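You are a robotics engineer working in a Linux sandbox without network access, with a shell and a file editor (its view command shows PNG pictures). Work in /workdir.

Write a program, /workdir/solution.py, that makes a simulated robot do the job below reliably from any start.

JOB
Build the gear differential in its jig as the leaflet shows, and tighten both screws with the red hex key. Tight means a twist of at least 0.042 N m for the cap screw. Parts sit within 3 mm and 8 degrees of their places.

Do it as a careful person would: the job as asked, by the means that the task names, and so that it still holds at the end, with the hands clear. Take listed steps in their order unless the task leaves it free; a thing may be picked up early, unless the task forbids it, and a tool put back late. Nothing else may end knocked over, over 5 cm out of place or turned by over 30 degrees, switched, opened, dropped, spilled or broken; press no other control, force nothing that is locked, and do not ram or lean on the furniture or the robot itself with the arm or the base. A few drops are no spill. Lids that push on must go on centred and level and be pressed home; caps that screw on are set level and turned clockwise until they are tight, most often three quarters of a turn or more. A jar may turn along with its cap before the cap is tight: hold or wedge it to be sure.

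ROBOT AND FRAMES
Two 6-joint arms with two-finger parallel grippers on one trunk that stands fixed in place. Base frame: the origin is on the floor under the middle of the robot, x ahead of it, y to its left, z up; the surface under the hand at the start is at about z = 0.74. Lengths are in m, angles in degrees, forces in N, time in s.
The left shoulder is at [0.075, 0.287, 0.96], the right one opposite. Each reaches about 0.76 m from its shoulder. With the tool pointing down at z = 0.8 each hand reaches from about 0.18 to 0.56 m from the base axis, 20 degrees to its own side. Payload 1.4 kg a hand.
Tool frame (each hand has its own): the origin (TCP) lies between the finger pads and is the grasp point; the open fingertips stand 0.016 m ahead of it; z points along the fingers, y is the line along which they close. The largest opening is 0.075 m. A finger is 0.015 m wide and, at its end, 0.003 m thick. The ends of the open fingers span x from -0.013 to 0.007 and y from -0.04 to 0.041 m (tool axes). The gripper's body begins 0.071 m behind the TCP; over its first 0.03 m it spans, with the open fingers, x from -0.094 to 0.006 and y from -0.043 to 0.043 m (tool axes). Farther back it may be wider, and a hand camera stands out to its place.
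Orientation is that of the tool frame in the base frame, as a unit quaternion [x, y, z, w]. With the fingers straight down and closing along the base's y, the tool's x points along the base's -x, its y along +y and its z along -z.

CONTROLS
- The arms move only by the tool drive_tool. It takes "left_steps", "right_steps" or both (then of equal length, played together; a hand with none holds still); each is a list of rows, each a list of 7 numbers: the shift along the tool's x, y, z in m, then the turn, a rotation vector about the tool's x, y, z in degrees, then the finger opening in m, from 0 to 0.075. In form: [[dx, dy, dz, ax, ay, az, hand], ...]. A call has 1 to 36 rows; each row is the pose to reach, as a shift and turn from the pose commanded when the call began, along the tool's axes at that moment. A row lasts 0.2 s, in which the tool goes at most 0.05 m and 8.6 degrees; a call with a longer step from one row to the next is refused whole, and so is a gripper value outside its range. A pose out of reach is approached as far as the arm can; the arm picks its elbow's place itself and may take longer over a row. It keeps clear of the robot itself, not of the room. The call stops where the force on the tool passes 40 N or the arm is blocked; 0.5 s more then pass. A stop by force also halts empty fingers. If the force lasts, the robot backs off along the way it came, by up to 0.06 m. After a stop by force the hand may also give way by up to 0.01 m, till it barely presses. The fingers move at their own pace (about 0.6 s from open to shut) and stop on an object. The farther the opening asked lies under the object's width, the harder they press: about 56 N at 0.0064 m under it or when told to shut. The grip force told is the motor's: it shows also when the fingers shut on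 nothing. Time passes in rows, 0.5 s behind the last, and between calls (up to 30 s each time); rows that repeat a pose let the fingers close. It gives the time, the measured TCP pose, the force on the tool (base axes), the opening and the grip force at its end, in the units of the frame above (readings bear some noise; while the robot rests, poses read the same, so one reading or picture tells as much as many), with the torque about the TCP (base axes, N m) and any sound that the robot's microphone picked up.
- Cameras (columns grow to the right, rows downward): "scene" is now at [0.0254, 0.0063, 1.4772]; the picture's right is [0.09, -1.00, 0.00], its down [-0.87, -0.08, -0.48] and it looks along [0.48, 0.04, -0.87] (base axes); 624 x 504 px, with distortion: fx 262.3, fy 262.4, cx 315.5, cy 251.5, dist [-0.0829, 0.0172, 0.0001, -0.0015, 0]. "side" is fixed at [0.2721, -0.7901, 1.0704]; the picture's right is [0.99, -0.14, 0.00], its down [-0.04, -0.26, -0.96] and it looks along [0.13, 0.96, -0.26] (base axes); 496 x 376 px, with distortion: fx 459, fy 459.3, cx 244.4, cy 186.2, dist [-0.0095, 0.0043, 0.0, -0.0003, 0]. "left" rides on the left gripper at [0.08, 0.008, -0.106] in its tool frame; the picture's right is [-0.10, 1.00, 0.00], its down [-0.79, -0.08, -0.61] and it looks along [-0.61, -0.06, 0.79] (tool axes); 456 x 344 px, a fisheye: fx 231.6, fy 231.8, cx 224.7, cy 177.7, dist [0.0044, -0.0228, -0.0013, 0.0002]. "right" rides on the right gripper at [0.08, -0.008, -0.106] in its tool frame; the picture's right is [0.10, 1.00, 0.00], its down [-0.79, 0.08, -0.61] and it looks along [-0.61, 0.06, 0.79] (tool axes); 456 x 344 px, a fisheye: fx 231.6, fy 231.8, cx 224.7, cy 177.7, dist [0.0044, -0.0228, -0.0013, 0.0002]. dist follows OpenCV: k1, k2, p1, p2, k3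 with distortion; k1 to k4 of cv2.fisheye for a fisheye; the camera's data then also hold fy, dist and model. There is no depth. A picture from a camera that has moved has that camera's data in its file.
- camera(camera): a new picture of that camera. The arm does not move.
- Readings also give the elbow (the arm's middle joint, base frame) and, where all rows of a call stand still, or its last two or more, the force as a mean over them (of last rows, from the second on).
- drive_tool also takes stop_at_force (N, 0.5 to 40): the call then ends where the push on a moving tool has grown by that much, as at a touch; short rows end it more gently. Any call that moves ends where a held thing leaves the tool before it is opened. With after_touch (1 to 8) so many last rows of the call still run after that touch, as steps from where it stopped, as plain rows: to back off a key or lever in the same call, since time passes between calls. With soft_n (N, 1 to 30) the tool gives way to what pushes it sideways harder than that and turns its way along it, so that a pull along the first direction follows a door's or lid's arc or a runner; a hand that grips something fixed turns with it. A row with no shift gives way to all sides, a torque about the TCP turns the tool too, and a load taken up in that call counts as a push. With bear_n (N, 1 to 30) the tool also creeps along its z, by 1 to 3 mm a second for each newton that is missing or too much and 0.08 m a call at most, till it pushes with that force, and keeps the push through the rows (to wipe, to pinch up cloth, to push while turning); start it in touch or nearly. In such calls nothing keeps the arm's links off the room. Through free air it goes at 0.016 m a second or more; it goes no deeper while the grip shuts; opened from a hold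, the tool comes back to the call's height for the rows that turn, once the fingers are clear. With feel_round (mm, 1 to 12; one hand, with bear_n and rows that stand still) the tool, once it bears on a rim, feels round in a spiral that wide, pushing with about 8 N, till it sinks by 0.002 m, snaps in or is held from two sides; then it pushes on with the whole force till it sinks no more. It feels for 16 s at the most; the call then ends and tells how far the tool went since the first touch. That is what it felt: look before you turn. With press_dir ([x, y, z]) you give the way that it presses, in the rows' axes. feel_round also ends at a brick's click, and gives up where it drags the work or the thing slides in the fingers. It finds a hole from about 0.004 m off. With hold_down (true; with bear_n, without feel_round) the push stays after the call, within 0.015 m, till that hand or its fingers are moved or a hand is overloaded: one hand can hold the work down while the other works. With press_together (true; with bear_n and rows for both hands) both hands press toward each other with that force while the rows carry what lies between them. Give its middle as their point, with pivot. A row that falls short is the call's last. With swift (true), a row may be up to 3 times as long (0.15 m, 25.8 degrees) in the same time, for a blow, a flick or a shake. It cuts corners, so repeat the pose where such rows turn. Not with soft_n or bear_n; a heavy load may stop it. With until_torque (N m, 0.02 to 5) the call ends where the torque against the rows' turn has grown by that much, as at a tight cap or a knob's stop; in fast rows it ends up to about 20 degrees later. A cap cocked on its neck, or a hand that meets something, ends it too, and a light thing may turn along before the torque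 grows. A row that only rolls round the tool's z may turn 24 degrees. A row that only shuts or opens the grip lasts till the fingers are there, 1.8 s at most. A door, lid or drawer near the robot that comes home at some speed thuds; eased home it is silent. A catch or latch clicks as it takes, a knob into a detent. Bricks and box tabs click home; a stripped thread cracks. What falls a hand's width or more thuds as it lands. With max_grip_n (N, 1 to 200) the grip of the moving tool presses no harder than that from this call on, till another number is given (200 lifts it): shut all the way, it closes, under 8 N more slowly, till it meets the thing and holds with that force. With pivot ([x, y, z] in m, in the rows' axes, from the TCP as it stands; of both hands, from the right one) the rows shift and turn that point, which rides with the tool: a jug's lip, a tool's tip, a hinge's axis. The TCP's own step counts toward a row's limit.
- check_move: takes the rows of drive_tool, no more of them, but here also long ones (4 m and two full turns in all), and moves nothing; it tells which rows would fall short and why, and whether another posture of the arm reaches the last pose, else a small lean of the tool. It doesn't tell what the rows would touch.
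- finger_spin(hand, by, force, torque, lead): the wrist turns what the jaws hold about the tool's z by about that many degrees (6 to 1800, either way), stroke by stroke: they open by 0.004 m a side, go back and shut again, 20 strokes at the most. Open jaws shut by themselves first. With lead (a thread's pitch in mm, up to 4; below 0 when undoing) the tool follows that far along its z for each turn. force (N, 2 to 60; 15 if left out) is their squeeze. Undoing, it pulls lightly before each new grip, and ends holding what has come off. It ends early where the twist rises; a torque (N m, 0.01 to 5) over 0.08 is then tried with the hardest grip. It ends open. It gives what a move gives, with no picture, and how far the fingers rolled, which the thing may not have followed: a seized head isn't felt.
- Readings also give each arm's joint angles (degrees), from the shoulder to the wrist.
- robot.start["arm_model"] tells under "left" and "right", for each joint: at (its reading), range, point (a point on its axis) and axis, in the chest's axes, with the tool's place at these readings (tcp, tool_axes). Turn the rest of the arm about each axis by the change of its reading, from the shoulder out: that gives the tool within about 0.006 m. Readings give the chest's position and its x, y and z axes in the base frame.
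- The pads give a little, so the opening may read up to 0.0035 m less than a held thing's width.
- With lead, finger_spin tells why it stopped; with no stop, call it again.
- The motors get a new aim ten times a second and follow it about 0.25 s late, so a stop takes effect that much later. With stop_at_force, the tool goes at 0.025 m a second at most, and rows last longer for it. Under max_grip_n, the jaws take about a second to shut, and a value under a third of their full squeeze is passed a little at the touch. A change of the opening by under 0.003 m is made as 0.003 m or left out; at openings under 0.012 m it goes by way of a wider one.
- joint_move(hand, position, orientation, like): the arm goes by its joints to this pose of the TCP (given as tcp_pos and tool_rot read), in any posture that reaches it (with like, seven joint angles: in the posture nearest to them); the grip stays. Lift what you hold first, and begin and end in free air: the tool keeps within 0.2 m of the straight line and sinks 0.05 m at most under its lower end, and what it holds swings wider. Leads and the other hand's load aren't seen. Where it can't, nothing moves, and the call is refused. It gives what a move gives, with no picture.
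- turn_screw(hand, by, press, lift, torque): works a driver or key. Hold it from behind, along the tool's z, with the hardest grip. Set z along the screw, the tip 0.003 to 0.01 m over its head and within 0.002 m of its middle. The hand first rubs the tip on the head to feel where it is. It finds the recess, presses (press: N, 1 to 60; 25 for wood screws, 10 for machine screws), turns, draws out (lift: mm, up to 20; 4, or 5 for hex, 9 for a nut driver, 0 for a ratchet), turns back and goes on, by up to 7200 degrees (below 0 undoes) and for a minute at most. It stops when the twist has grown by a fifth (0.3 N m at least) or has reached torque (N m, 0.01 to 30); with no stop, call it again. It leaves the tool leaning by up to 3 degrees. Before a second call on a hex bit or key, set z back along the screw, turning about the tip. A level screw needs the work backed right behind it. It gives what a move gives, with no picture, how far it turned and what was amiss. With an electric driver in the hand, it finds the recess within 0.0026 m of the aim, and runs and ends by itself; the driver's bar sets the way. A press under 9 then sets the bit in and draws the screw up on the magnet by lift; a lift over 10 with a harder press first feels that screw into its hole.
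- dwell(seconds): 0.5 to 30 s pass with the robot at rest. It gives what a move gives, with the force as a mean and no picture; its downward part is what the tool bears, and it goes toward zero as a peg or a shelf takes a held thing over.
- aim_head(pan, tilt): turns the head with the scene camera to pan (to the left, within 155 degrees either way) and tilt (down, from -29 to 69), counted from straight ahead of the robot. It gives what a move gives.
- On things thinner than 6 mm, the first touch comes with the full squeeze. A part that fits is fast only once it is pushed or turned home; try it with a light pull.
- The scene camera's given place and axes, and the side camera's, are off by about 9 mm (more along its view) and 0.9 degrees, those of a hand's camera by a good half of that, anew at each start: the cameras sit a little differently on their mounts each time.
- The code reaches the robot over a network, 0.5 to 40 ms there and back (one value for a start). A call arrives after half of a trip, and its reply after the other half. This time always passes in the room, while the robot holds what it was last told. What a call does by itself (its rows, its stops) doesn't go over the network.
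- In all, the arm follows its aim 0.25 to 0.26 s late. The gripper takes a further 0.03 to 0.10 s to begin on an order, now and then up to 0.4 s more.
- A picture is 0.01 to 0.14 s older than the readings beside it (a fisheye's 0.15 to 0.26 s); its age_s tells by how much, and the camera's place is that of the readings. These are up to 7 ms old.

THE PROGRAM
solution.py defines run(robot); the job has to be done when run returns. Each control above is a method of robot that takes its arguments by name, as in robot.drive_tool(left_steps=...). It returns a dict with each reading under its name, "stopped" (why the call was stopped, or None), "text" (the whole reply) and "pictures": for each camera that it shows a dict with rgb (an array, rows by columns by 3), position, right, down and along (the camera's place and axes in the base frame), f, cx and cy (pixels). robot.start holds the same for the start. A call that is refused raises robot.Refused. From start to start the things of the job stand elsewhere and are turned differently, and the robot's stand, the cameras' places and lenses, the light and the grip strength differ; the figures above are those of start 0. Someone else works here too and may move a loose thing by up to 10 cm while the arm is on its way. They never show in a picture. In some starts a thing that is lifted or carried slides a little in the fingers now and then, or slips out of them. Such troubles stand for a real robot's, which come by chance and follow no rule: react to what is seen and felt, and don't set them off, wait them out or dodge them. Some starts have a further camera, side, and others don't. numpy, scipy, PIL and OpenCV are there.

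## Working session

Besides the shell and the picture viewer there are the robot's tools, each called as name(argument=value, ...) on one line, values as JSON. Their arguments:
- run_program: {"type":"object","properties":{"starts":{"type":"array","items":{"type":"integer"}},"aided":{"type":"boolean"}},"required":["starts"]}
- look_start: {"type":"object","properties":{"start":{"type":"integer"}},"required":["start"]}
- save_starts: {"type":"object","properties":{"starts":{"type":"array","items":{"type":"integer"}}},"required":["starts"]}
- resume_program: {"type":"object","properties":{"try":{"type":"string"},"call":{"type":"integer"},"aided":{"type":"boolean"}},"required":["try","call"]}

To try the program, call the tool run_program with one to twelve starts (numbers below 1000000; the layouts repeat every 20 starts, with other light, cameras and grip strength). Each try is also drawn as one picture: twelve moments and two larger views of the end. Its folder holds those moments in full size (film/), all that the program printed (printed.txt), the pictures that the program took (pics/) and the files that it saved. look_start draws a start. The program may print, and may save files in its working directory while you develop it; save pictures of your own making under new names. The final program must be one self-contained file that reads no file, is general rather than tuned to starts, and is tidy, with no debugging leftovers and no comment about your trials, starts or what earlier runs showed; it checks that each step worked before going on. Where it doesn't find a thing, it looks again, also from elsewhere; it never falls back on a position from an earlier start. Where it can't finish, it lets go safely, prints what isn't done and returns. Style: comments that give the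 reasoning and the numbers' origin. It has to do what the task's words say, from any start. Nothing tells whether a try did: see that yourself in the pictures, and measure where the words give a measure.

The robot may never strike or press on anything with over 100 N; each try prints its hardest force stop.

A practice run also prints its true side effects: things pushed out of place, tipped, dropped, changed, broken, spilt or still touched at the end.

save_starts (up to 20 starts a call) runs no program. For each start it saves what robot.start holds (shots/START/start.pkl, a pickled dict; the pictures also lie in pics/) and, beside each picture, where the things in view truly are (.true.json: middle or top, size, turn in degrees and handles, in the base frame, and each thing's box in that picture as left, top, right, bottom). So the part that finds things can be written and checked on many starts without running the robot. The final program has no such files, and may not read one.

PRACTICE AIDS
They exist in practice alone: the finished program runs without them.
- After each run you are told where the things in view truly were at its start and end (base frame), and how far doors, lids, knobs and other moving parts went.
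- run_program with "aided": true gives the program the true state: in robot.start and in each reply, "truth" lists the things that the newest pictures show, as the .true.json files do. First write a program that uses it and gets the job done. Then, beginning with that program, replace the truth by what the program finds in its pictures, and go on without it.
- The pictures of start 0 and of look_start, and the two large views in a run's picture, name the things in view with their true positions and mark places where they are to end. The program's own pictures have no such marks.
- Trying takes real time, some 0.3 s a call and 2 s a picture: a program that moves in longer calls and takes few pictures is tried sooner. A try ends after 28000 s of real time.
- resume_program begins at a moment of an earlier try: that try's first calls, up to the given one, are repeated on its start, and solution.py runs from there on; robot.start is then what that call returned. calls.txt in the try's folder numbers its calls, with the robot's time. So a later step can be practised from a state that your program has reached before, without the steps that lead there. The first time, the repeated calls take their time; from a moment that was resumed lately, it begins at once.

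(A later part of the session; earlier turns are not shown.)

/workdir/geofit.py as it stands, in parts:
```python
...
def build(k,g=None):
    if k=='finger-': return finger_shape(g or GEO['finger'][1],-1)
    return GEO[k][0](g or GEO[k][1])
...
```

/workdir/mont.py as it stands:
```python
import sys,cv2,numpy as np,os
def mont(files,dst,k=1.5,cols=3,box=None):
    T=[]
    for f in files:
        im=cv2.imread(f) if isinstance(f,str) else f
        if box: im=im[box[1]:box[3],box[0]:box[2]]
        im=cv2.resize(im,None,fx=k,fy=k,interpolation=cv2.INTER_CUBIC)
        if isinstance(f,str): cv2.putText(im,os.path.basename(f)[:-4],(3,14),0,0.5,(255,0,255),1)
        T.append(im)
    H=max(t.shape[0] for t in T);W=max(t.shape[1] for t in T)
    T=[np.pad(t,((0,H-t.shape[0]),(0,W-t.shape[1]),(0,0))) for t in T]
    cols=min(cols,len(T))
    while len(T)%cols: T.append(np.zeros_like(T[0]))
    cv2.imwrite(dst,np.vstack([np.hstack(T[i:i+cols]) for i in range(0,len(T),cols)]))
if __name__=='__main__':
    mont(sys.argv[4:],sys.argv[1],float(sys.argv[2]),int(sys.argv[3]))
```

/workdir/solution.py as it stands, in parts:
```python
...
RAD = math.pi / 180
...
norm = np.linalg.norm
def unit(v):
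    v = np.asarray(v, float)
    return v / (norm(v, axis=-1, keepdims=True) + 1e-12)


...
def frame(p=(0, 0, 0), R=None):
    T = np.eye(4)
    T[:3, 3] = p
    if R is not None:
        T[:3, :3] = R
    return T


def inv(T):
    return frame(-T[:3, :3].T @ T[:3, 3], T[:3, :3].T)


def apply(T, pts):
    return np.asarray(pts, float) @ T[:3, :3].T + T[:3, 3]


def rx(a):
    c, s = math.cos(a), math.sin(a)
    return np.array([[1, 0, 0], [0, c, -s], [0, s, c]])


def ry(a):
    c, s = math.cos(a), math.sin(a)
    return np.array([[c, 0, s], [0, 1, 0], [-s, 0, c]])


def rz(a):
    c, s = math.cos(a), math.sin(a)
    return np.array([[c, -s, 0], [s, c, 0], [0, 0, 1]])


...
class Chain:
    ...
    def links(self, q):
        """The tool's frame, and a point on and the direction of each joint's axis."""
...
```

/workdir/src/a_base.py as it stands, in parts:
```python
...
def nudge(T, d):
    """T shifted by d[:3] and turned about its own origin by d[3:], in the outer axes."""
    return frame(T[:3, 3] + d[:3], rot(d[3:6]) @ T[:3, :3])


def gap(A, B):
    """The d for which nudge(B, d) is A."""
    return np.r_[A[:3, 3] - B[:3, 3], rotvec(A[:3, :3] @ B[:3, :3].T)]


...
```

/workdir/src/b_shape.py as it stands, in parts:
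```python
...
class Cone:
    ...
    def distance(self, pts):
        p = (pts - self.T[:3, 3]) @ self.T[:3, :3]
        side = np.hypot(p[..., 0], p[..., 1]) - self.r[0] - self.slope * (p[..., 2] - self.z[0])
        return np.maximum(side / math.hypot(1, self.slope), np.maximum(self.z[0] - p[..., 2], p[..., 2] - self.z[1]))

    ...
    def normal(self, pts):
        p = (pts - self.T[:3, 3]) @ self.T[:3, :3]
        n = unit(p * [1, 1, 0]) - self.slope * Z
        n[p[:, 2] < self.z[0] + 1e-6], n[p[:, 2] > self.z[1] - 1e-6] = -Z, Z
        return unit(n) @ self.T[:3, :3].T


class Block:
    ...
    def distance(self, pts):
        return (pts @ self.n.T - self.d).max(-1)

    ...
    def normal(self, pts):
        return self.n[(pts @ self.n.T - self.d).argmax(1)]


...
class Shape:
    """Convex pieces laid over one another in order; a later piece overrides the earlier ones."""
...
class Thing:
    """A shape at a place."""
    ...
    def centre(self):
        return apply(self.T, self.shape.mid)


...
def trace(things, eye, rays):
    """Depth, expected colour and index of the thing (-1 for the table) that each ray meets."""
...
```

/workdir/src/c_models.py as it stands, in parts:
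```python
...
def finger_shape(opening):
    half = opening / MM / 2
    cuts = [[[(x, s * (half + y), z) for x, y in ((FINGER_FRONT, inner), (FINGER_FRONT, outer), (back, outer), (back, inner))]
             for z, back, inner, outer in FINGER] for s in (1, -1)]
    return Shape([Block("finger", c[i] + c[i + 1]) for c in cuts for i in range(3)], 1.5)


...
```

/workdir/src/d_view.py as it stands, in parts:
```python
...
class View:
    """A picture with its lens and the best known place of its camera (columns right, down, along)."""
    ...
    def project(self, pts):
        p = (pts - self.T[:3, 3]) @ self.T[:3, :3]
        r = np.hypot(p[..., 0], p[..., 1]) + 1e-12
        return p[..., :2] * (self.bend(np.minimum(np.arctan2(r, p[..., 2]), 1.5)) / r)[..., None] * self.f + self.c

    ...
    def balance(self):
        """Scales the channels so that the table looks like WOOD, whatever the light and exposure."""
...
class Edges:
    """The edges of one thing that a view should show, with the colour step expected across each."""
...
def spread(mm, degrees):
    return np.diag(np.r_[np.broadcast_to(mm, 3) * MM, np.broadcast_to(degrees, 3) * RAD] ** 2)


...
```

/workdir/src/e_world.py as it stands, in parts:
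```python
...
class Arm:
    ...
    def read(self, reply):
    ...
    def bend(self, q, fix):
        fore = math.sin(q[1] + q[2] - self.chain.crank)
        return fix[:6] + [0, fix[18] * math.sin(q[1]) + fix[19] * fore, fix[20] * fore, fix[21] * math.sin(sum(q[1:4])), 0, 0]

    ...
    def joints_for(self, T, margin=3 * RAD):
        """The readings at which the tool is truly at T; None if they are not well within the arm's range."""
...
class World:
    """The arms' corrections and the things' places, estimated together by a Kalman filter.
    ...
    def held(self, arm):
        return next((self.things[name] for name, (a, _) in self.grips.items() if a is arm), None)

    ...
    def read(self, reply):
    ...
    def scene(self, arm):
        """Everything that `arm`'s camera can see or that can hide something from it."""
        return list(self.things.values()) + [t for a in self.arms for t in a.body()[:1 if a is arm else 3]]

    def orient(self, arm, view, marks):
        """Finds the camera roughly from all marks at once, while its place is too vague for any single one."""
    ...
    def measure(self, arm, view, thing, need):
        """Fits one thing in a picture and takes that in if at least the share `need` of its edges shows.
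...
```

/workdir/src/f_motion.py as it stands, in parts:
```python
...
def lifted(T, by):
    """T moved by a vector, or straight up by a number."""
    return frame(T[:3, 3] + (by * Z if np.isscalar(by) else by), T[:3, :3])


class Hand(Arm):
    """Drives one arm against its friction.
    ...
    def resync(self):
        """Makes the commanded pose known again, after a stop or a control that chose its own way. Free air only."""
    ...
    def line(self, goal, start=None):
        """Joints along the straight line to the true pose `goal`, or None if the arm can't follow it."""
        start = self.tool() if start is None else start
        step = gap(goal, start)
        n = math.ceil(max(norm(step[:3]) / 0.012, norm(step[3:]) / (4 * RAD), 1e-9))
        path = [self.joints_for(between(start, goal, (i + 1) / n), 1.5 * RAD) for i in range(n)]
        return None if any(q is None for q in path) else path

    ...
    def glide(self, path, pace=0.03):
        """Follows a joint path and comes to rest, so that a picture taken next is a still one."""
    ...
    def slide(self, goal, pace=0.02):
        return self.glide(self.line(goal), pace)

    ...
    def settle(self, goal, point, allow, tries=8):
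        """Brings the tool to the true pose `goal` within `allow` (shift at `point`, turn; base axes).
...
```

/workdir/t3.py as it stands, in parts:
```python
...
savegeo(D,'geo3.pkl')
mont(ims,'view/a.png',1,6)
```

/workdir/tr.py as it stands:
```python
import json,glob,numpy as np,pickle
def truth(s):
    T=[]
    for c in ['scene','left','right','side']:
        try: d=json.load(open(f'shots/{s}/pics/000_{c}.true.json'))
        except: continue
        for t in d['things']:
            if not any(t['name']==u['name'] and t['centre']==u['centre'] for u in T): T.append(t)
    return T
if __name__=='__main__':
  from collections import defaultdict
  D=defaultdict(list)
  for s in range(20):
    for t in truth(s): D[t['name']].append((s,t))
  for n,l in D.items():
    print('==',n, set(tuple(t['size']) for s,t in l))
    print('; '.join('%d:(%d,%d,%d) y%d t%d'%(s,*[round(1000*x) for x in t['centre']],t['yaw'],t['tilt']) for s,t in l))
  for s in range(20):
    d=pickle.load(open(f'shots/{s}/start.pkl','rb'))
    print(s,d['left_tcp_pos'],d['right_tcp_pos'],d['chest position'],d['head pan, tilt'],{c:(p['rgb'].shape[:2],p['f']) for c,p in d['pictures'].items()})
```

```bash
cd /workdir && cat > src/g_cell.py <<'E'


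# ---------------------------------------------------------------------------- the work place

KIND = {"jig": "jig", "gear board": "gear board", "flange board": "flange board", "case": "case", "lower sun": "sun",
        "cross": "cross", "upper sun": "sun", "gasket": "gasket", "ring": "ring", "first screw": "screw",
        "second screw": "screw", "key": "key", "bearing": "bearing", "cup": "cup"}
MARKS = ("jig", "gear board", "flange board")
LIMB = 0.045  # half the thickness of an arm's links


def pointing(p, roll=0.0, pitch=0.0, side=0.0):
    """A tool frame at p with the fingers down, rolled about the vertical, then leaned (degrees)."""
    return frame(p, rz(roll * RAD) @ rx(side * RAD) @ ry((180 - pitch) * RAD))


def apart(a, b, far=0.04):
    """The gap between two things; gaps over `far` are given as `far`."""
    if norm(a.centre() - b.centre()) > a.shape.radius + b.shape.radius + far:
        return far
    for one, other in ((a, b), (b, a)):
        pts = apply(inv(other.T) @ one.T, one.shape.skin)
        pts = pts[((pts > other.shape.lo - far) & (pts < other.shape.hi + far)).all(1)]
        if len(pts):
            far = min(far, other.shape.distance(pts).min())
    return far


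def lowest(thing):
    return (thing.shape.skin @ thing.T[2, :3]).min() + thing.T[2, 3]


class Cell:
    """Both hands in their surroundings: looking, and getting about without touching anything."""

    def __init__(self, robot):
        self.robot, self.rng, self.views, self.walls = robot, np.random.default_rng(0), [], []
        self.left, self.right = self.hands = Hand(robot, "left"), Hand(robot, "right")
        self.world = self.left.world = self.right.world = World(self.hands, KIND)
        self.things = self.world.things
        self.firm = list(MARKS)  # things whose places can be trusted to steady a picture

    def other(self, hand):
        return self.left if hand is self.right else self.right

    def picture(self, hand):
        view = View(self.robot.camera(camera=hand.name)["pictures"][hand.name])
        view.T = hand.tool() @ hand.eye()
        # The gripper's rails hide all below a third of a focal length; the lens's circle ends at 0.98.
        y, x = np.indices(view.free.shape)
        view.free[(y > view.c[1] + 0.3 * view.f[1]) | (np.hypot(x - view.c[0], y - view.c[1]) > 0.96 * view.f[0])] = 0
        view.balance()
        return view

    def look(self, hand, *wanted, need=0.45):
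        """Takes a picture, finds its camera by the firm things, then measures the wanted ones. Returns their scores."""
        view, world = self.picture(hand), self.world
        eye = world.slot[hand.name].start + 12
        if world.P.diagonal()[eye:eye + 3].max() > (0.6 * MM) ** 2 and not world.held(hand):
            world.measure(hand, view, hand.body()[0], 0.4)
        firm = [self.things[name] for name in self.firm if name in self.things and self.things[name] not in wanted]
        firm.sort(key=lambda t: norm(t.centre() - view.T[:3, 3]) / math.sqrt(t.shape.radius))
        view.T = hand.tool() @ hand.eye()
        seen = {}
        if world.orient(hand, view, firm):
            for thing in firm + list(wanted):
                if thing.name in MARKS or thing in wanted or norm(thing.centre() - view.T[:3, 3]) < 0.22:
                    world.last = None  #dev
                    seen[thing.name] = world.measure(hand, view, thing, need if thing in wanted else 0.5)
                    seen[thing.name + "#"] = world.last  #dev
        view.T, view.own = hand.tool() @ hand.eye(), world.scene(hand)[len(self.things):]
        view.cache, view.steady = {}, any((seen.get(t.name) or 0) >= 0.5 for t in firm)
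        self.views.append(view)
        dev_look(self, hand, view, seen, wanted)  #dev
        return [seen.get(thing.name) for thing in wanted]

    def limbs(self, hand, q):
        pts = hand.chain.links(q + hand.bend(q, hand.fix))[1]
        return np.concatenate([np.linspace(pts[i], pts[i + 1], n) for i, n in ((1, 6), (2, 6), (3, 2))])

    def room(self, hand, q, fingers=None, load=None, skip=(), extra=(), far=0.04):
        """The least gap between the arm at the joints q, with `load` (a thing and its grip), and all else."""
        T, other = hand.tool(q), self.other(hand)
        own = hand.body(T, fingers) + ([load[0].at(T @ load[1])] if load else [])
        rest = [t for t in self.things.values() if t.name not in skip and t.name != own[-1].name] + list(extra) + self.walls
        limbs = self.limbs(hand, q)
        far = min([far] + [lowest(t) - TABLE for t in own] + [t.distance(limbs).min() - LIMB for t in self.walls])
        if other.name not in skip:
            theirs, body = self.limbs(other, other.q), other.body()
            # The robot refuses to come near itself, so the arms keep a further 15 mm apart.
            far = min([far + 0.015, norm(limbs[:, None] - theirs, axis=2).min() - 2 * LIMB]
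                      + [t.distance(limbs).min() - LIMB for t in body] + [t.distance(theirs).min() - LIMB for t in own]
                      + [apart(a, b, far + 0.015) for a in own for b in body]) - 0.015
        for a in own:
            for b in rest:
                far = apart(a, b, far)
        return far

    def load(self, hand):
        thing = self.world.held(hand)
        return thing and (thing, self.world.grips[thing.name][1])

    def raised(self, hand, q, height):
        """Joints for the pose at q lifted by `height`, drawn in toward the shoulder as far as the reach needs."""
        T = hand.tool(q)
        inward = unit((hand.chain.base - T[:3, 3]) * [1, 1, 0])
        tries = (hand.joints_for(lifted(T, height * (Z + k * inward)), 1.5 * RAD) for k in (0, 0.25, 0.5, 1))
        return next((found for found in tries if found is not None), None)

    def route(self, hand, goal):
        """A joint path to the joints `goal` that keeps 25 mm from everything, or as much as its ends allow."""
        load = self.load(hand)
        ends = [min(0.025, self.room(hand, q, load=load)) for q in (hand.q, goal)]
        places = [hand.tool(q)[:3, 3] for q in (hand.q, goal)]

        def spare(corners, least):
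            worst, path = 1.0, []
            for a, b in zip(corners, corners[1:]):
                path += list(np.linspace(a, b, 2 + int(np.abs(b - a) @ [1, 1, 1, 0.6, 0.6, 0.4] / (3 * RAD)))[1:])
            for i in self.rng.permutation(len(path)):
                p = hand.tool(path[i])[:3, 3]
                need = min([0.025] + [end - 0.003 + 0.25 * norm(p - place) for end, place in zip(ends, places)])
                worst = min(worst, self.room(hand, path[i], load=load, far=0.026) - need)
                if worst < least:
                    break
            return worst, path

        best = -1.0, None
        heights = [(0, 0), (0.04, 0), (0, 0.04), (0.04, 0.04), (0.08, 0.04), (0.04, 0.08), (0.09, 0.09), (0.14, 0.14)]
        for i, (up, down) in enumerate(heights + list(self.rng.uniform(0, 0.14, (40, 2)))):
            corners = [hand.q, self.raised(hand, hand.q, up), self.raised(hand, goal, down), goal]
            if i >= len(heights):
                corners.insert(2, hand.joints_for(pointing(self.rng.uniform([0.2, -0.15, 0.92], [0.42, 0.15, 1.05])
                                                           + hand.chain.base[1] * Y, self.rng.uniform(-60, 60))))
            best = max(best, spare([q for q in corners if q is not None], best[0]), key=lambda found: found[0])
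            if best[0] >= 0:
                break
        print("route", hand.name, i, round(best[0] * 1e3, 1), np.round(ends, 3))  #dev
        return best[1] if best[0] > -0.012 else None

    def travel(self, hand, goal):
        """Takes the hand through free air to the true pose `goal`."""
        q = hand.joints_for(goal, 1.5 * RAD)
        if hand.aim is None:
            hand.resync()
        hand.glide(None if q is None else self.route(hand, q), 0.03 if self.world.held(hand) else 0.04)

    def park(self, hand):
        self.travel(hand, pointing([0.25, math.copysign(0.42, hand.chain.base[1]), 0.98]))

    def vantage(self, hand, point, merit, obstacles=(), distance=(0.12, 0.2), count=2500):
        """A clear pose from which the hand's camera sees `point` beside its fingers, at the best `merit(camera)`."""
        found, back = [], inv(hand.eye())
        for _ in range(count):
            R = pointing([0, 0, 0], *self.rng.uniform([-150, -55, -65], [150, 75, 65]))[:3, :3] @ back[:3, :3].T
            ray = R @ unit([self.rng.uniform(-0.8, 0.8), self.rng.uniform(-0.55, -0.15), 1])
            camera = frame(point - ray * self.rng.uniform(*distance), R)
            q = hand.joints_for(camera @ back, 6 * RAD)
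            if q is not None and (camera @ back)[2, 3] > TABLE + 0.04:
                found.append((merit(camera) - 0.03 * np.abs(q - hand.q).sum(), q, camera[:3, 3]))
        blocks = [t for t in list(obstacles) + list(self.things.values()) if t.distance(point) > 0.012]
        for _, q, eye in sorted(found, key=lambda f: -f[0])[:300]:
            rays = unit(point + 0.008 * np.r_[np.eye(3), -np.eye(3)[:2]] - eye)
            if (self.room(hand, q, load=self.load(hand), extra=obstacles, far=0.026) > 0.025
                    and trace(blocks, eye, rays)[0].min() > norm(point - eye) - 0.03):
                return hand.tool(q)
        return None
E
cat > src/dev.py <<'E'
import pickle as _pk, time as _tm, os as _os, io as _io
np.set_printoptions(precision=3,suppress=True,linewidth=170)
SC=np.array([1e3,1e3,1e3,57.3,57.3,57.3])
class Rec:
    """dev only: logs calls"""
    def __init__(s,robot):
        s.r=robot;s.start=robot.start;s.Refused=robot.Refused;s.f=open('log.pkl','wb');s.n=0;s.tag=None;s.truth={};s.t=0
        s.put('start',{},robot.start)
    def put(s,name,k,r):
        r=dict(r);s.t=r.get('t',s.t)
        if r.get('truth'): s.last_truth=r['truth']
        if r.get('pictures'): r['pictures']={c:{**p,'rgb':cv2.imencode('.png',p['rgb'])[1]} for c,p in r['pictures'].items()}
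        _pk.dump((name,k,r,s.tag),s.f);s.f.flush()
    def __getattr__(s,name):
        def f(**k):
            try: r=getattr(s.r,name)(**k)
            except s.Refused as e:
                print('REFUSED',name,e);raise
            s.n+=1;s.put(name,k,r)
            if name in('finger_spin','turn_screw') or r.get('stopped') or 'bear_n' in k or 'sound' in r.get('text',''):
                print('  [%d %s] %s | %s'%(s.n,name,r.get('stopped'),' ; '.join(l for l in r['text'].split('\n') if not l.startswith(('left_','right_','chest','head pan','left joints','right joints')))[:500]))
            return r
        return f
def load_log(d):
    L=[];f=open(d+'/log.pkl','rb')
    while True:
        try: e=_pk.load(f)
        except EOFError: break
        for p in (e[2].get('pictures') or {}).values(): p['rgb']=cv2.imdecode(p['rgb'],1)
        L.append(e)
    return L
def rpose(r,h): return frame(r[h+'_tcp_pos'],Rotation.from_quat(r[h+'_tool_rot']).as_matrix())
def down(p,yaw=0,pitch=0,side=0): return frame(p,rz(yaw*RAD)@rx(side*RAD)@ry((180-pitch)*RAD))
class _P(_pk.Pickler):
    def persistent_id(s,o):
        if isinstance(o,type) and globals().get(o.__name__) is o and o.__module__ not in('builtins',) and not o.__module__.startswith(('scipy','numpy')): return 'c:'+o.__name__
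        if isinstance(o,Rec): return 'robot'
        if isinstance(o,Shape):
            for k,v in SHAPES.items():
                if v is o: return 's:'+k
    def reducer_override(s,o):
        if type(o).__name__ in globals() and globals()[type(o).__name__] is type(o) and hasattr(o,'__dict__') and not type(o).__module__.startswith(('scipy','numpy')):
            d=dict(o.__dict__)
            if 'cache' in d: d['cache']={}
            return (_blank_proxy,(type(o),),d)
        return NotImplemented
import copyreg as _cr
_blank_proxy=object.__new__
def dev_dump(o,f): _P(open(f,'wb')).dump(o)
def dev_load(f,robot=None):
    class U(_pk.Unpickler):
        def persistent_load(s,p): return robot if p=='robot' else SHAPES[p[2:]] if p[0]=='s' else globals()[p[2:]]
    return U(open(f,'rb')).load()
_t0=_tm.time()
def dev_mark(cell,name):
    v=cell.views;cell.views=v[-12:];cell.ncalls=cell.robot.n
    dev_dump(cell,'cp_%s.pkl'%name.replace(' ','_'));cell.views=v
    print('=== CHECKPOINT',name,'call',cell.robot.n,'t',cell.robot.t,'real %.0f cpu %.0f'%(_tm.time()-_t0,_tm.process_time()))
def dev_resume(robot,run,name):
    c=dev_load('/workdir/runs/%s/cp_%s.pkl'%(run,name.replace(' ','_')),robot);robot.n=c.ncalls;return c
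def dev_look(cell,hand,view,seen,wanted):
    n=cell.robot.n;o=[]
    for k,v in seen.items():
        if k.endswith('#') or v is None: continue
        f=seen[k+'#'];o.append('%s %.2f'%(k,v)+(' %s v%.1f m%.0f'%((f[0]*SC).round(1),f[1],f[2]) if any(t.name==k for t in wanted) or f[2]>25 else ''))
    print(' look',n,hand.name,'|'.join(o))
    _os.makedirs('v',exist_ok=True)
    dev_dump((view,[t.at(t.T.copy()) for t in cell.things.values()],[t.name for t in wanted],hand.tool()),'v/%04d.pkl'%n)
E
cat > lib.py <<'E'
import glob,os,sys,pickle
for _f in sorted(glob.glob('/workdir/src/[a-z]_*.py'))+['/workdir/src/dev.py']: exec(compile(open(_f).read(),_f,'exec'))
from mont import mont
def overlay(v,things,others=(),k=2,box=None,gamma=1):
    im=v.rgb[:,:,::-1].copy()
    if gamma!=1: im=((im/255.)**gamma*255).astype(np.uint8)
    x0,y0,x1,y1=box if box is not None else (0,0,im.shape[1],im.shape[0])
    M=np.array([[k,0,-k*x0+(k-1)/2],[0,k,-k*y0+(k-1)/2]],float)
    im=cv2.warpAffine(im,M,(int((x1-x0)*k),int((y1-y0)*k)),flags=cv2.INTER_CUBIC)
    for t in things:
        e=Edges(v,t,list(others)+list(things),most=3000)
        for p,n in zip(e.px@M[:,:2].T+M[:,2],e.n):
            d=np.array([n[1],-n[0]])*0.8
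            cv2.line(im,tuple(np.int32((p-d)*16)),tuple(np.int32((p+d)*16)),(255,0,255),1,cv2.LINE_AA,4)
    return im
def around(v,p,r):
    c=v.project(np.array(p,float));w=r/norm(p-v.T[:3,3])*v.f[0];return (c[0]-w,c[1]-w,c[0]+w,c[1]+w)
def crop(v,things,p,r,size=300,others=(),gamma=1):
    b=around(v,p,r);return cv2.resize(overlay(v,things,others,size/(b[2]-b[0]),b,gamma),(size,size))
E
cat > show.py <<'E'
"""show.py run ids|all|a-b [-r radius_mm (0: whole picture)] [-n no overlay] [-s size] [-c cols] [-t thing]"""
from lib import *
import argparse
a=argparse.ArgumentParser();a.add_argument('run');a.add_argument('ids',nargs='*');a.add_argument('-r',type=float,default=45);a.add_argument('-n',action='store_true')
a.add_argument('-s',type=int,default=320);a.add_argument('-c',type=int,default=4);a.add_argument('-t');a.add_argument('-o',default='view/a.png');a.add_argument('-b',action='store_true');a.add_argument('-g',type=float,default=0.8);a.add_argument('-z',type=float,default=0);a=a.parse_args()
d=glob.glob('runs/%s*'%a.run)[0];have=sorted(int(os.path.basename(f)[:4]) for f in glob.glob(d+'/v/*.pkl'))
ids=[]
for s in a.ids or ['0-99999']:
    lo,hi=(s.split('-')*2)[:2];ids+=[i for i in have if int(lo)<=i<=int(hi)]
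ims=[]
for i in ids:
    v,th,wanted,tool=dev_load(d+'/v/%04d.pkl'%i);T={t.name:t for t in th}
    for plain in([True,False] if a.b else [a.n]):
        draw=[] if plain else th+v.own[:1]+[t for t in v.own if 'fingers' in t.name]
        if a.r==0: im=overlay(v,draw,k=a.s/320,box=(0,0,456,270),gamma=a.g)
        else:
            n=a.t or (wanted[0] if wanted else 'jig');im=crop(v,draw,(T[n].centre() if n in T else T['jig'].centre())+a.z*1e-3*Z,a.r*1e-3,a.s,gamma=a.g)
        cv2.putText(im,str(i),(3,14),0,0.5,(0,0,255),1);ims.append(im)
mont(ims,a.o,1,a.c);print(ids)
E
cat > build.sh <<'E'
#!/bin/bash
# build.sh exp.py : dev build ; build.sh : final build
cd /workdir
if [ -n "$1" ]; then cat src/[a-z]_*.py src/dev.py "$@" > solution.py
else cat src/[a-z]_*.py | grep -v '#dev' > solution.py; fi
python3 -m py_compile solution.py
E
chmod +x build.sh
python3 - <<'E'
from tr import truth
for s in range(20):
    T=truth(s);print(s,[t['centre'][:2] for t in T if 'jig' in t['name']],{t['name'].split()[-1]+str(i):t['tilt'] for i,t in enumerate(T) if t['tilt'] not in(0,180)},len(T))
print(truth(0))
E
```

```text
0 [[0.355, 0.02]] {'cross2': 25} 15
1 [[0.355, 0.02]] {'cross2': 5} 14
2 [[0.355, -0.03]] {'cross2': 12, 'cup7': 88} 15
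3 [[0.355, -0.03]] {'case0': 2, 'cross2': 33, 'gear5': 12} 15
4 [[0.505, -0.03]] {'case0': 87, 'gear5': 14, 'cup7': 90} 14
5 [[0.455, -0.08]] {'cross2': 6} 14
6 [[0.455, 0.12]] {'case0': 87, 'gear5': 15, 'cup7': 90} 15
7 [[0.355, 0.02]] {'case0': 45, 'cross2': 12} 15
8 [] {} 13
9 [[0.455, 0.12]] {'cross2': 24, 'gear5': 11} 15
10 [[0.405, 0.02]] {'case0': 1, 'cross2': 6, 'gear5': 15} 14
11 [[0.355, -0.03]] {'gear5': 14, 'cup7': 90} 13
12 [[0.405, -0.08]] {'case0': 2, 'gear1': 72, 'cross2': 23, 'gear5': 10} 14
13 [[0.355, -0.03]] {'case0': 38, 'cross2': 25} 14
14 [[0.405, 0.07]] {'case0': 2, 'cross2': 18} 14
15 [[0.355, -0.03]] {'case0': 87, 'gear1': 71, 'cross2': 24} 13
16 [[0.355, 0.07]] {'case0': 1, 'cross2': 5, 'gear5': 8} 14
17 [[0.355, 0.02]] {'case0': 45, 'cross2': 5, 'gear5': 11} 14
18 [[0.505, -0.03]] {'case0': 90, 'cross2': 7} 14
19 [[0.355, 0.07]] {'case0': 2, 'cup7': 88} 15
[{'name': 'differential case', 'centre': [0.248, 0.132, 0.762], 'size': [0.054, 0.054, 0.044], 'yaw': 120.0, 'tilt': 0, 'foot_top_z': [0.74, 0.784], 'box': [267, 291, 287, 312]}, {'name': 'sun gear', 'centre': [0.38, 0.352, 0.759], 'size': [0.028, 0.028, 0.038], 'yaw': 91.0, 'tilt': 0, 'foot_top_z': [0.74, 0.778], 'box': [210, 249, 219, 259]}, {'name': 'planet cross', 'centre': [0.464, 0.134, 0.751], 'size': [0.049, 0.049, 0.015], 'yaw': -44.0, 'tilt': 25, 'foot_top_z': [0.73, 0.772]}, {'name': 'sun gear', 'centre': [0.418, 0.265, 0.767], 'size': [0.028, 0.028, 0.038], 'yaw': -86.0, 'tilt': 180, 'foot_top_z': [0.748, 0.786], 'box': [241, 243, 248, 252]}, {'name': 'gasket', 'centre': [0.289, -0.126, 0.758], 'size': [0.054, 0.054, 0.002], 'yaw': -90.0, 'tilt': 0, 'foot_top_z': [0.757, 0.758], 'box': [358, 288, 377, 306]}, {'name': 'ring gear', 'centre': [0.464, -0.109, 0.75], 'size': [0.059, 0.059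, 0.021], 'yaw': -40.0, 'tilt': 0, 'foot_top_z': [0.74, 0.761], 'box': [352, 239, 371, 255]}, {'name': 'hub bearing', 'centre': [0.276, -0.196, 0.76], 'size': [0.032, 0.032, 0.008], 'yaw': -90.0, 'tilt': 0, 'foot_top_z': [0.756, 0.764], 'box': [386, 298, 398, 309]}, {'name': 'drive cup', 'centre': [0.322, 0.218, 0.759], 'size': [0.016, 0.016, 0.022], 'yaw': -171.0, 'tilt': 0, 'foot_top_z': [0.748, 0.77]}, {'name': 'cap screw', 'centre': [0.391, -0.162, 0.757], 'size': [0.007, 0.007, 0.018], 'yaw': 123.0, 'tilt': 0, 'foot_top_z': [0.748, 0.766]}, {'name': 'cap screw', 'centre': [0.303, -0.295, 0.749], 'size': [0.007, 0.007, 0.018], 'yaw': -140.0, 'tilt': 0, 'foot_top_z': [0.74, 0.758]}, {'name': 'red hex key', 'centre': [0.389, -0.218, 0.795], 'size': [0.056, 0.014, 0.094], 'yaw': -90.0, 'tilt': 0, 'foot_top_z': [0.748, 0.842], 'box': [394, 253, 416, 266]}, {'name': 'flange board', 'centre': [0.334, -0.171, 0.762], 'size': [0.18, 0.18, 0.044], 'yaw': -90.0, 'tilt': 0, 'foot_top_z': [0.74, 0.784], 'box': [351, 257, 414, 318]}, {'name': 'differential jig', 'centre': [0.355, 0.02, 0.761], 'size': [0.12, 0.084, 0.043], 'yaw': -90.0, 'tilt': 0, 'foot_top_z': [0.74, 0.783], 'box': [298, 259, 340, 288]}, {'name': 'gear board', 'centre': [0.366, 0.206, 0.759], 'size': [0.18, 0.18, 0.039], 'yaw': -86.0, 'tilt': 0, 'foot_top_z': [0.74, 0.779], 'box': [227, 240, 291, 294]}, {'name': 'differential leaflet', 'centre': [0.668, -0.021, 0.873], 'size': [0.42, 0.193, 0.265], 'yaw': -77.0, 'tilt': 0, 'foot_top_z': [0.74, 1.005], 'box': [283, 120, 412, 221]}]
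```

```bash
cd /workdir && cat > src/i_handle.py <<'E'


# ---------------------------------------------------------------------------- taking and setting parts

class Hold:
    """A way to hold a part: the point between the pads (mm along its axis), the width there, how far the
    fingertips reach past that point, the squeeze, and the step between the closing directions that work."""

    def __init__(self, height, width, past, force, step=15, flip=False, first=0):
        self.height, self.width, self.past, self.force = height * MM, width * MM, past * MM, force
        self.turns, self.flip = range(first, 360, step), flip

    def frame(self, turn, lean):
        """The tool in the part's frame. The finger widens backward, so a deep hold lies a little behind its front."""
        R = (rx(math.pi) if self.flip else np.eye(3)) @ pointing([0, 0, 0], turn, lean)[:3, :3]
        return frame(self.height * Z, R) @ frame([0, 0, self.past - 0.016])


HOLDS = {"case": Hold(31, 54, 8, 200), "lower sun": Hold(32, 28, 4.5, 200), "cross": Hold(4.7, 27.8, 2.2, 200, 90),
         "upper sun": Hold(9, 8, 8, 200, flip=True), "gasket": Hold(0.75, 54.2, 2.5, 6), "ring": Hold(16.5, 19.4, 5, 200),
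         "screw": Hold(16, 6.6, 3, 200), "key": Hold(86, 13.2, 14, 200, 180), "bearing": Hold(4.5, 31.8, 3.5, 200),
         "cup": Hold(12, 16, 6, 200)}


class Handler(Cell):
    """Plans grips, and picks parts up with them."""

    def comfort(self, hand, T, fingers, skip, extra=(), want=0.004):
        """How good a working pose is: about 0 at best, None if it is out of reach or touches something."""
        q = hand.joints_for(T, 5 * RAD)
        if q is None or hand.joints_for(lifted(T, 0.025), 2 * RAD) is None:
            return None
        room = min(self.room(hand, q, f, None, skip, extra, 3 * want) for f in fingers)
        if room < 0.0003:
            return None
        spare = np.minimum(q - hand.chain.lo, hand.chain.hi - q)
        spare[2] = q[2] - hand.chain.crank - 15 * RAD
        return -want / room + 1 / 3 - (np.maximum(0, 1 - spare / (25 * RAD)) ** 2).sum() - 0.1 * abs(q[5]) - 0.3 * abs(q[4])

    def plan(self, thing, hold, seats, hands, extra=()):
        """The best (merit, hand, tool in the part's frame, seat, opening) to take `thing` to one of `seats`."""
        best, skip = None, (thing.name, "left", "right")
        shut, eased = finger_shape(hold.width), finger_shape(hold.width + 0.005)
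        wide = {gap: finger_shape(min(0.075, hold.width + gap)) for gap in (0.016, 0.009)}
        for hand in hands:
            placing = {}
            for lean in sorted(range(-50, 51, 5), key=abs):
                if best and best[0] > -abs(lean) / 25:
                    break
                for turn in hold.turns:
                    grip = hold.frame(turn, lean)
                    T = thing.T @ grip
                    if T[2, 2] > -0.55 or abs(T[2, 1]) > 0.62 or hand.joints_for(T) is None:
                        continue
                    if apart(hand.body(T, shut)[1], thing) < 0.004:
                        continue
                    takes = [(self.comfort(hand, T, (fingers, shut), skip), gap) for gap, fingers in wide.items()]
                    takes = [(merit - 0.004 / gap + 0.25, gap) for merit, gap in takes if merit is not None]
                    for seat in seats if takes else ():
                        key = tuple((seat @ grip)[:3].round(3).ravel() + 0)
                        if key not in placing:
                            placing[key] = self.comfort(hand, seat @ grip, (eased,), skip, extra)
                        if placing[key] is not None:
                            merit = max(takes)[0] + placing[key] - abs(lean) / 25 - 2 * (1 + T[2, 2])
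                            if best is None or merit > best[0]:
                                best = merit, hand, grip, seat, min(0.075, hold.width + max(takes)[1])
        return best
E
cat > aid.py <<'E'
NAMES={'differential jig':['jig'],'gear board':['gear board'],'flange board':['flange board'],'differential case':['case'],'planet cross':['cross'],'sun gear':['lower sun','upper sun'],'gasket':['gasket'],'ring gear':['ring'],'hub bearing':['bearing'],'drive cup':['cup'],'cap screw':['first screw','second screw'],'red hex key':['key']}
def aided_init(c,truth):
    for t in truth:
        if 'leaflet' in t['name']:
            c.walls=[Thing('leaflet',Shape([box('white',0,270,425,198)],30),frame([*t['centre'][:2],TABLE],rz(t['yaw']*RAD)))]
        if t['name'] not in NAMES: continue
        ns=NAMES[t['name']];n=ns[t['tilt']>150] if 'sun' in t['name'] else [n for n in ns if n not in c.things][0]
        sh=SHAPES[KIND[n]]
        if n in MARKS:
            T=frame([*t['centre'][:2],TABLE],rz((t['yaw']+90)*RAD));cov=spread([1e-3]*3,1e-3) if n=='jig' else spread([2,2,.1],[.02,.02,1])
        else:
            T=frame(t['centre'],rz(t['yaw']*RAD)@rx(math.pi*(t['tilt']>150)))@frame(-sh.mid);tl=t['tilt']%180
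            cov=spread([1.5,1.5,.7],[tl+.5,tl+.5,2])
        c.world.put(Thing(n,sh,T),cov)
def tell(c,*names):
    c.robot.camera(camera='scene')
    for t in c.robot.last_truth:
        if any(n in t['name'] for n in names): print('   TRUTH',t['name'],np.array(t['centre'])*1e3,t['yaw'],t['tilt'],t['foot_top_z'])
def show(c,*names):
    for n in names:
        t=c.things[n];print('   EST',n,(t.centre()*1e3).round(1),'yaw %.1f'%(math.atan2(t.T[1,0],t.T[0,0])/RAD),'axis',(t.T[:3,2]/RAD).round(1)[:2])
E
cat > exp4.py <<'E'
def run(robot):
    robot=Rec(robot);c=Handler(robot);aided_init(c,robot.start['truth'])
    print(c.things.keys())
    for h in c.hands: c.park(h)
    J=c.things['jig'].T[:3,3]
    for h,s in((c.left,1),(c.right,-1)):
        for p,roll,pitch,side,op in(([-.06,.16,.2],0,0,0,.075),([-.03,.07,.16],-40,10,0,.02),([-.05,.2,.14],50,0,-20,.02),([-.03,.03,.12],-10,-10,20,.05),([0,.12,.17],-80,0,0,.05),([-.1,.25,.13],10,20,0,.05),([-.02,.0,.10],30,0,0,.05)):
            h.jaws=op;T=pointing(J+np.array(p)*[1,s,1],roll*s,pitch,side*s)
            try: c.travel(h,T)
            except Trouble as e: print(e);continue
            before=h.tool()@h.eye();print('arrive',(gap(h.tool(),T)*SC).round(1))
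            c.look(h);print('   innov',(gap(h.tool()@h.eye(),before)*SC).round(2))
        print(h.fix[:6]/RAD,h.fix[6:12]*SC,h.fix[12:18]*SC,h.fix[18:22]/RAD,h.fix[22:]*SC)
        T=h.tool()
        for i in range(5):
            G=nudge(T,c.rng.normal(size=6)*[.005,.005,.005,.01,.01,.03]);h.slide(G)
            print(h.settle(G,G[:3,3],np.array([.3,.3,1,1,1,.5])/SC))
            before=h.tool()@h.eye();c.look(h);print('   innov',(gap(h.tool()@h.eye(),before)*SC).round(2))
        c.park(h)
    dev_mark(c,'cal')
E
./build.sh aid.py exp4.py
```

```text
(no output)
```

run_program(starts=[1], aided=true)

```text
start 1: the program ran to its end; ended at 180 s after 121 calls; force stops 0; side effects: none; picture: runs/009_start1/film.png
truly, at the start (base frame, m): differential case middle [0.245, 0.128, 0.762], turned 81.0 degrees; sun gear middle [0.364, 0.384, 0.759], turned 28.0 degrees; planet cross middle [0.46, 0.142, 0.748], turned 54.0 degrees; sun gear middle [0.41, 0.285, 0.767], turned -90.0 degrees; gasket middle [0.29, -0.144, 0.758], turned -85.0 degrees; ring gear middle [0.461, -0.132, 0.75], turned 102.0 degrees; hub bearing middle [0.283, -0.215, 0.76], turned -85.0 degrees; drive cup middle [0.27, 0.192, 0.759], turned 57.0 degrees; cap screw middle [0.36, -0.135, 0.757], turned -175.0 degrees; cap screw middle [0.293, -0.259, 0.757], turned -130.0 degrees; red hex key middle [0.397, -0.229, 0.795], turned -85.0 degrees; flange board middle [0.339, -0.186, 0.762], turned -85.0 degrees; differential jig middle [0.355, 0.02, 0.761], turned -90.0 degrees; gear board middle [0.355, 0.23, 0.759], turned -90.0 degrees
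truly, at the end (base frame, m): differential case middle [0.245, 0.128, 0.762], turned 81.0 degrees; sun gear middle [0.364, 0.384, 0.759], turned 28.0 degrees; planet cross middle [0.46, 0.142, 0.748], turned 54.0 degrees; sun gear middle [0.41, 0.285, 0.767], turned -90.0 degrees; gasket middle [0.29, -0.144, 0.758], turned -85.0 degrees; ring gear middle [0.461, -0.132, 0.75], turned 102.0 degrees; hub bearing middle [0.283, -0.215, 0.76], turned -85.0 degrees; drive cup middle [0.27, 0.192, 0.759], turned 57.0 degrees; cap screw middle [0.36, -0.135, 0.757], turned -175.0 degrees; cap screw middle [0.293, -0.259, 0.757], turned -130.0 degrees; red hex key middle [0.397, -0.229, 0.795], turned -85.0 degrees; gear board middle [0.355, 0.23, 0.759], turned -90.0 degrees; flange board middle [0.339, -0.186, 0.762], turned -85.0 degrees; towel tray middle [0.275, -0.795, 0.755], turned -90.0 degrees
  0.   -0.16 -0.24] [ 0.03 -0.02  0.04  0.05 -0.12 -0.3 ]
  settle [ 0.25  0.13  0.32 -0.48 -0.48 -0.38]
True
 look 100 right jig 0.75|gear board 0.97|flange board 0.93
   innov [-0.35 -0.21 -0.01 -0.03 -0.02  0.  ]
  settle [ 1.39  3.93  3.79  0.68 -0.67  0.25]
inch [ 0.   -0.49  0.   -0.67 -0.67 -0.23] [-0.1  -0.49  0.02 -0.5  -0.79 -0.31]
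  settle [ 0.33  0.81 -0.   -0.55 -0.54  0.04]
inch [ 0.    0.    0.   -0.19 -0.12  0.  ] [-0.04  0.01  0.01 -0.29 -0.08 -0.  ]
  settle [-0.59  0.06  0.11 -0.8  -0.41  0.08]
inch [ 0.    0.    0.    0.   -0.17 -0.33] [ 0.03  0.   -0.   -0.   -0.01 -0.3 ]
  settle [-0.33  0.09  0.1  -0.81 -0.42 -0.24]
inch [ 0.    0.    0.    0.   -0.09  0.  ] [-0.01 -0.    0.    0.   -0.09 -0.09]
  settle [-0.13 -0.01  0.02 -0.88 -0.48 -0.33]
True
 look 106 right gear board 0.97|jig 0.73|flange board 0.95
   innov [-0.4  -0.46  0.34 -0.08 -0.1   0.04]
  settle [ 0.43 -2.03  0.51 -0.44  0.47  0.14]
inch [-0.24  0.    0.    0.24  0.   -0.35] [-0.13  0.02 -0.01  0.17 -0.02 -0.19]
  settle [ 0.39 -0.89  0.54 -0.34  0.32  0.08]
inch [ 0.    0.    0.    0.    0.29 -0.28] [-0.02 -0.02  0.04 -0.04  0.2  -0.3 ]
  settle [ 0.   -0.2   0.71 -0.21  0.48 -0.2 ]
True
 look 110 right jig 0.77|gear board 0.97|flange board 0.90
   innov [-0.53  0.39 -0.28 -0.06 -0.01  0.13]
  settle [ 1.62  4.35  6.67  0.64 -1.   -0.06]
inch [ 0.29 -1.    0.   -0.46  0.    0.37] [-0.02 -1.35  0.05 -0.48  0.01  0.39]
  settle [-2.1   1.01 -2.27 -0.55  0.31  0.34]
inch [0.3  0.32 0.   0.   0.   0.  ] [ 0.09  0.06 -0.02  0.    0.01 -0.  ]
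  settle [-1.61  0.61 -1.9  -0.51  0.28  0.25]
inch [0.21 0.28 0.   0.   0.   0.  ] [ 0.05  0.59  0.01  0.01 -0.02  0.  ]
  settle [-0.3   1.31  2.22 -0.11 -0.18  0.22]
inch [ 0.16 -0.35  0.    0.    0.    0.  ] [ 0.05 -0.29 -0.01 -0.01  0.02 -0.  ]
  settle [-0.62  0.64  0.2  -0.3   0.05  0.17]
inch [ 0.    0.    0.    0.   -0.31 -0.09] [-0.06 -0.    0.01  0.01 -0.31 -0.11]
  settle [-0.27  0.36 -0.04 -0.53 -0.17  0.13]
inch [ 0.    0.    0.    0.   -0.15  0.  ] [-0.    0.01 -0.03  0.06 -0.01  0.01]
  settle [-0.2   0.44 -0.1  -0.51 -0.2   0.15]
inch [ 0.    0.    0.    0.   -0.15  0.07] [ 0.07 -0.02  0.01  0.02 -0.09  0.1 ]
  settle [ 0.38 -0.05 -0.23 -0.56 -0.27  0.18]
inch [0.   0.   0.   0.   0.12 0.14] [-0.08  0.01 -0.02 -0.02  0.1   0.2 ]
False
 look 120 right jig 0.78|gear board 0.97|flange board 0.93
   innov [ 0.29 -0.57  0.08 -0.04 -0.09  0.02]
route right 0 1.0 [0.025 0.025]
=== CHECKPOINT cal call 121 t 180.1 real 93 cpu 7
```

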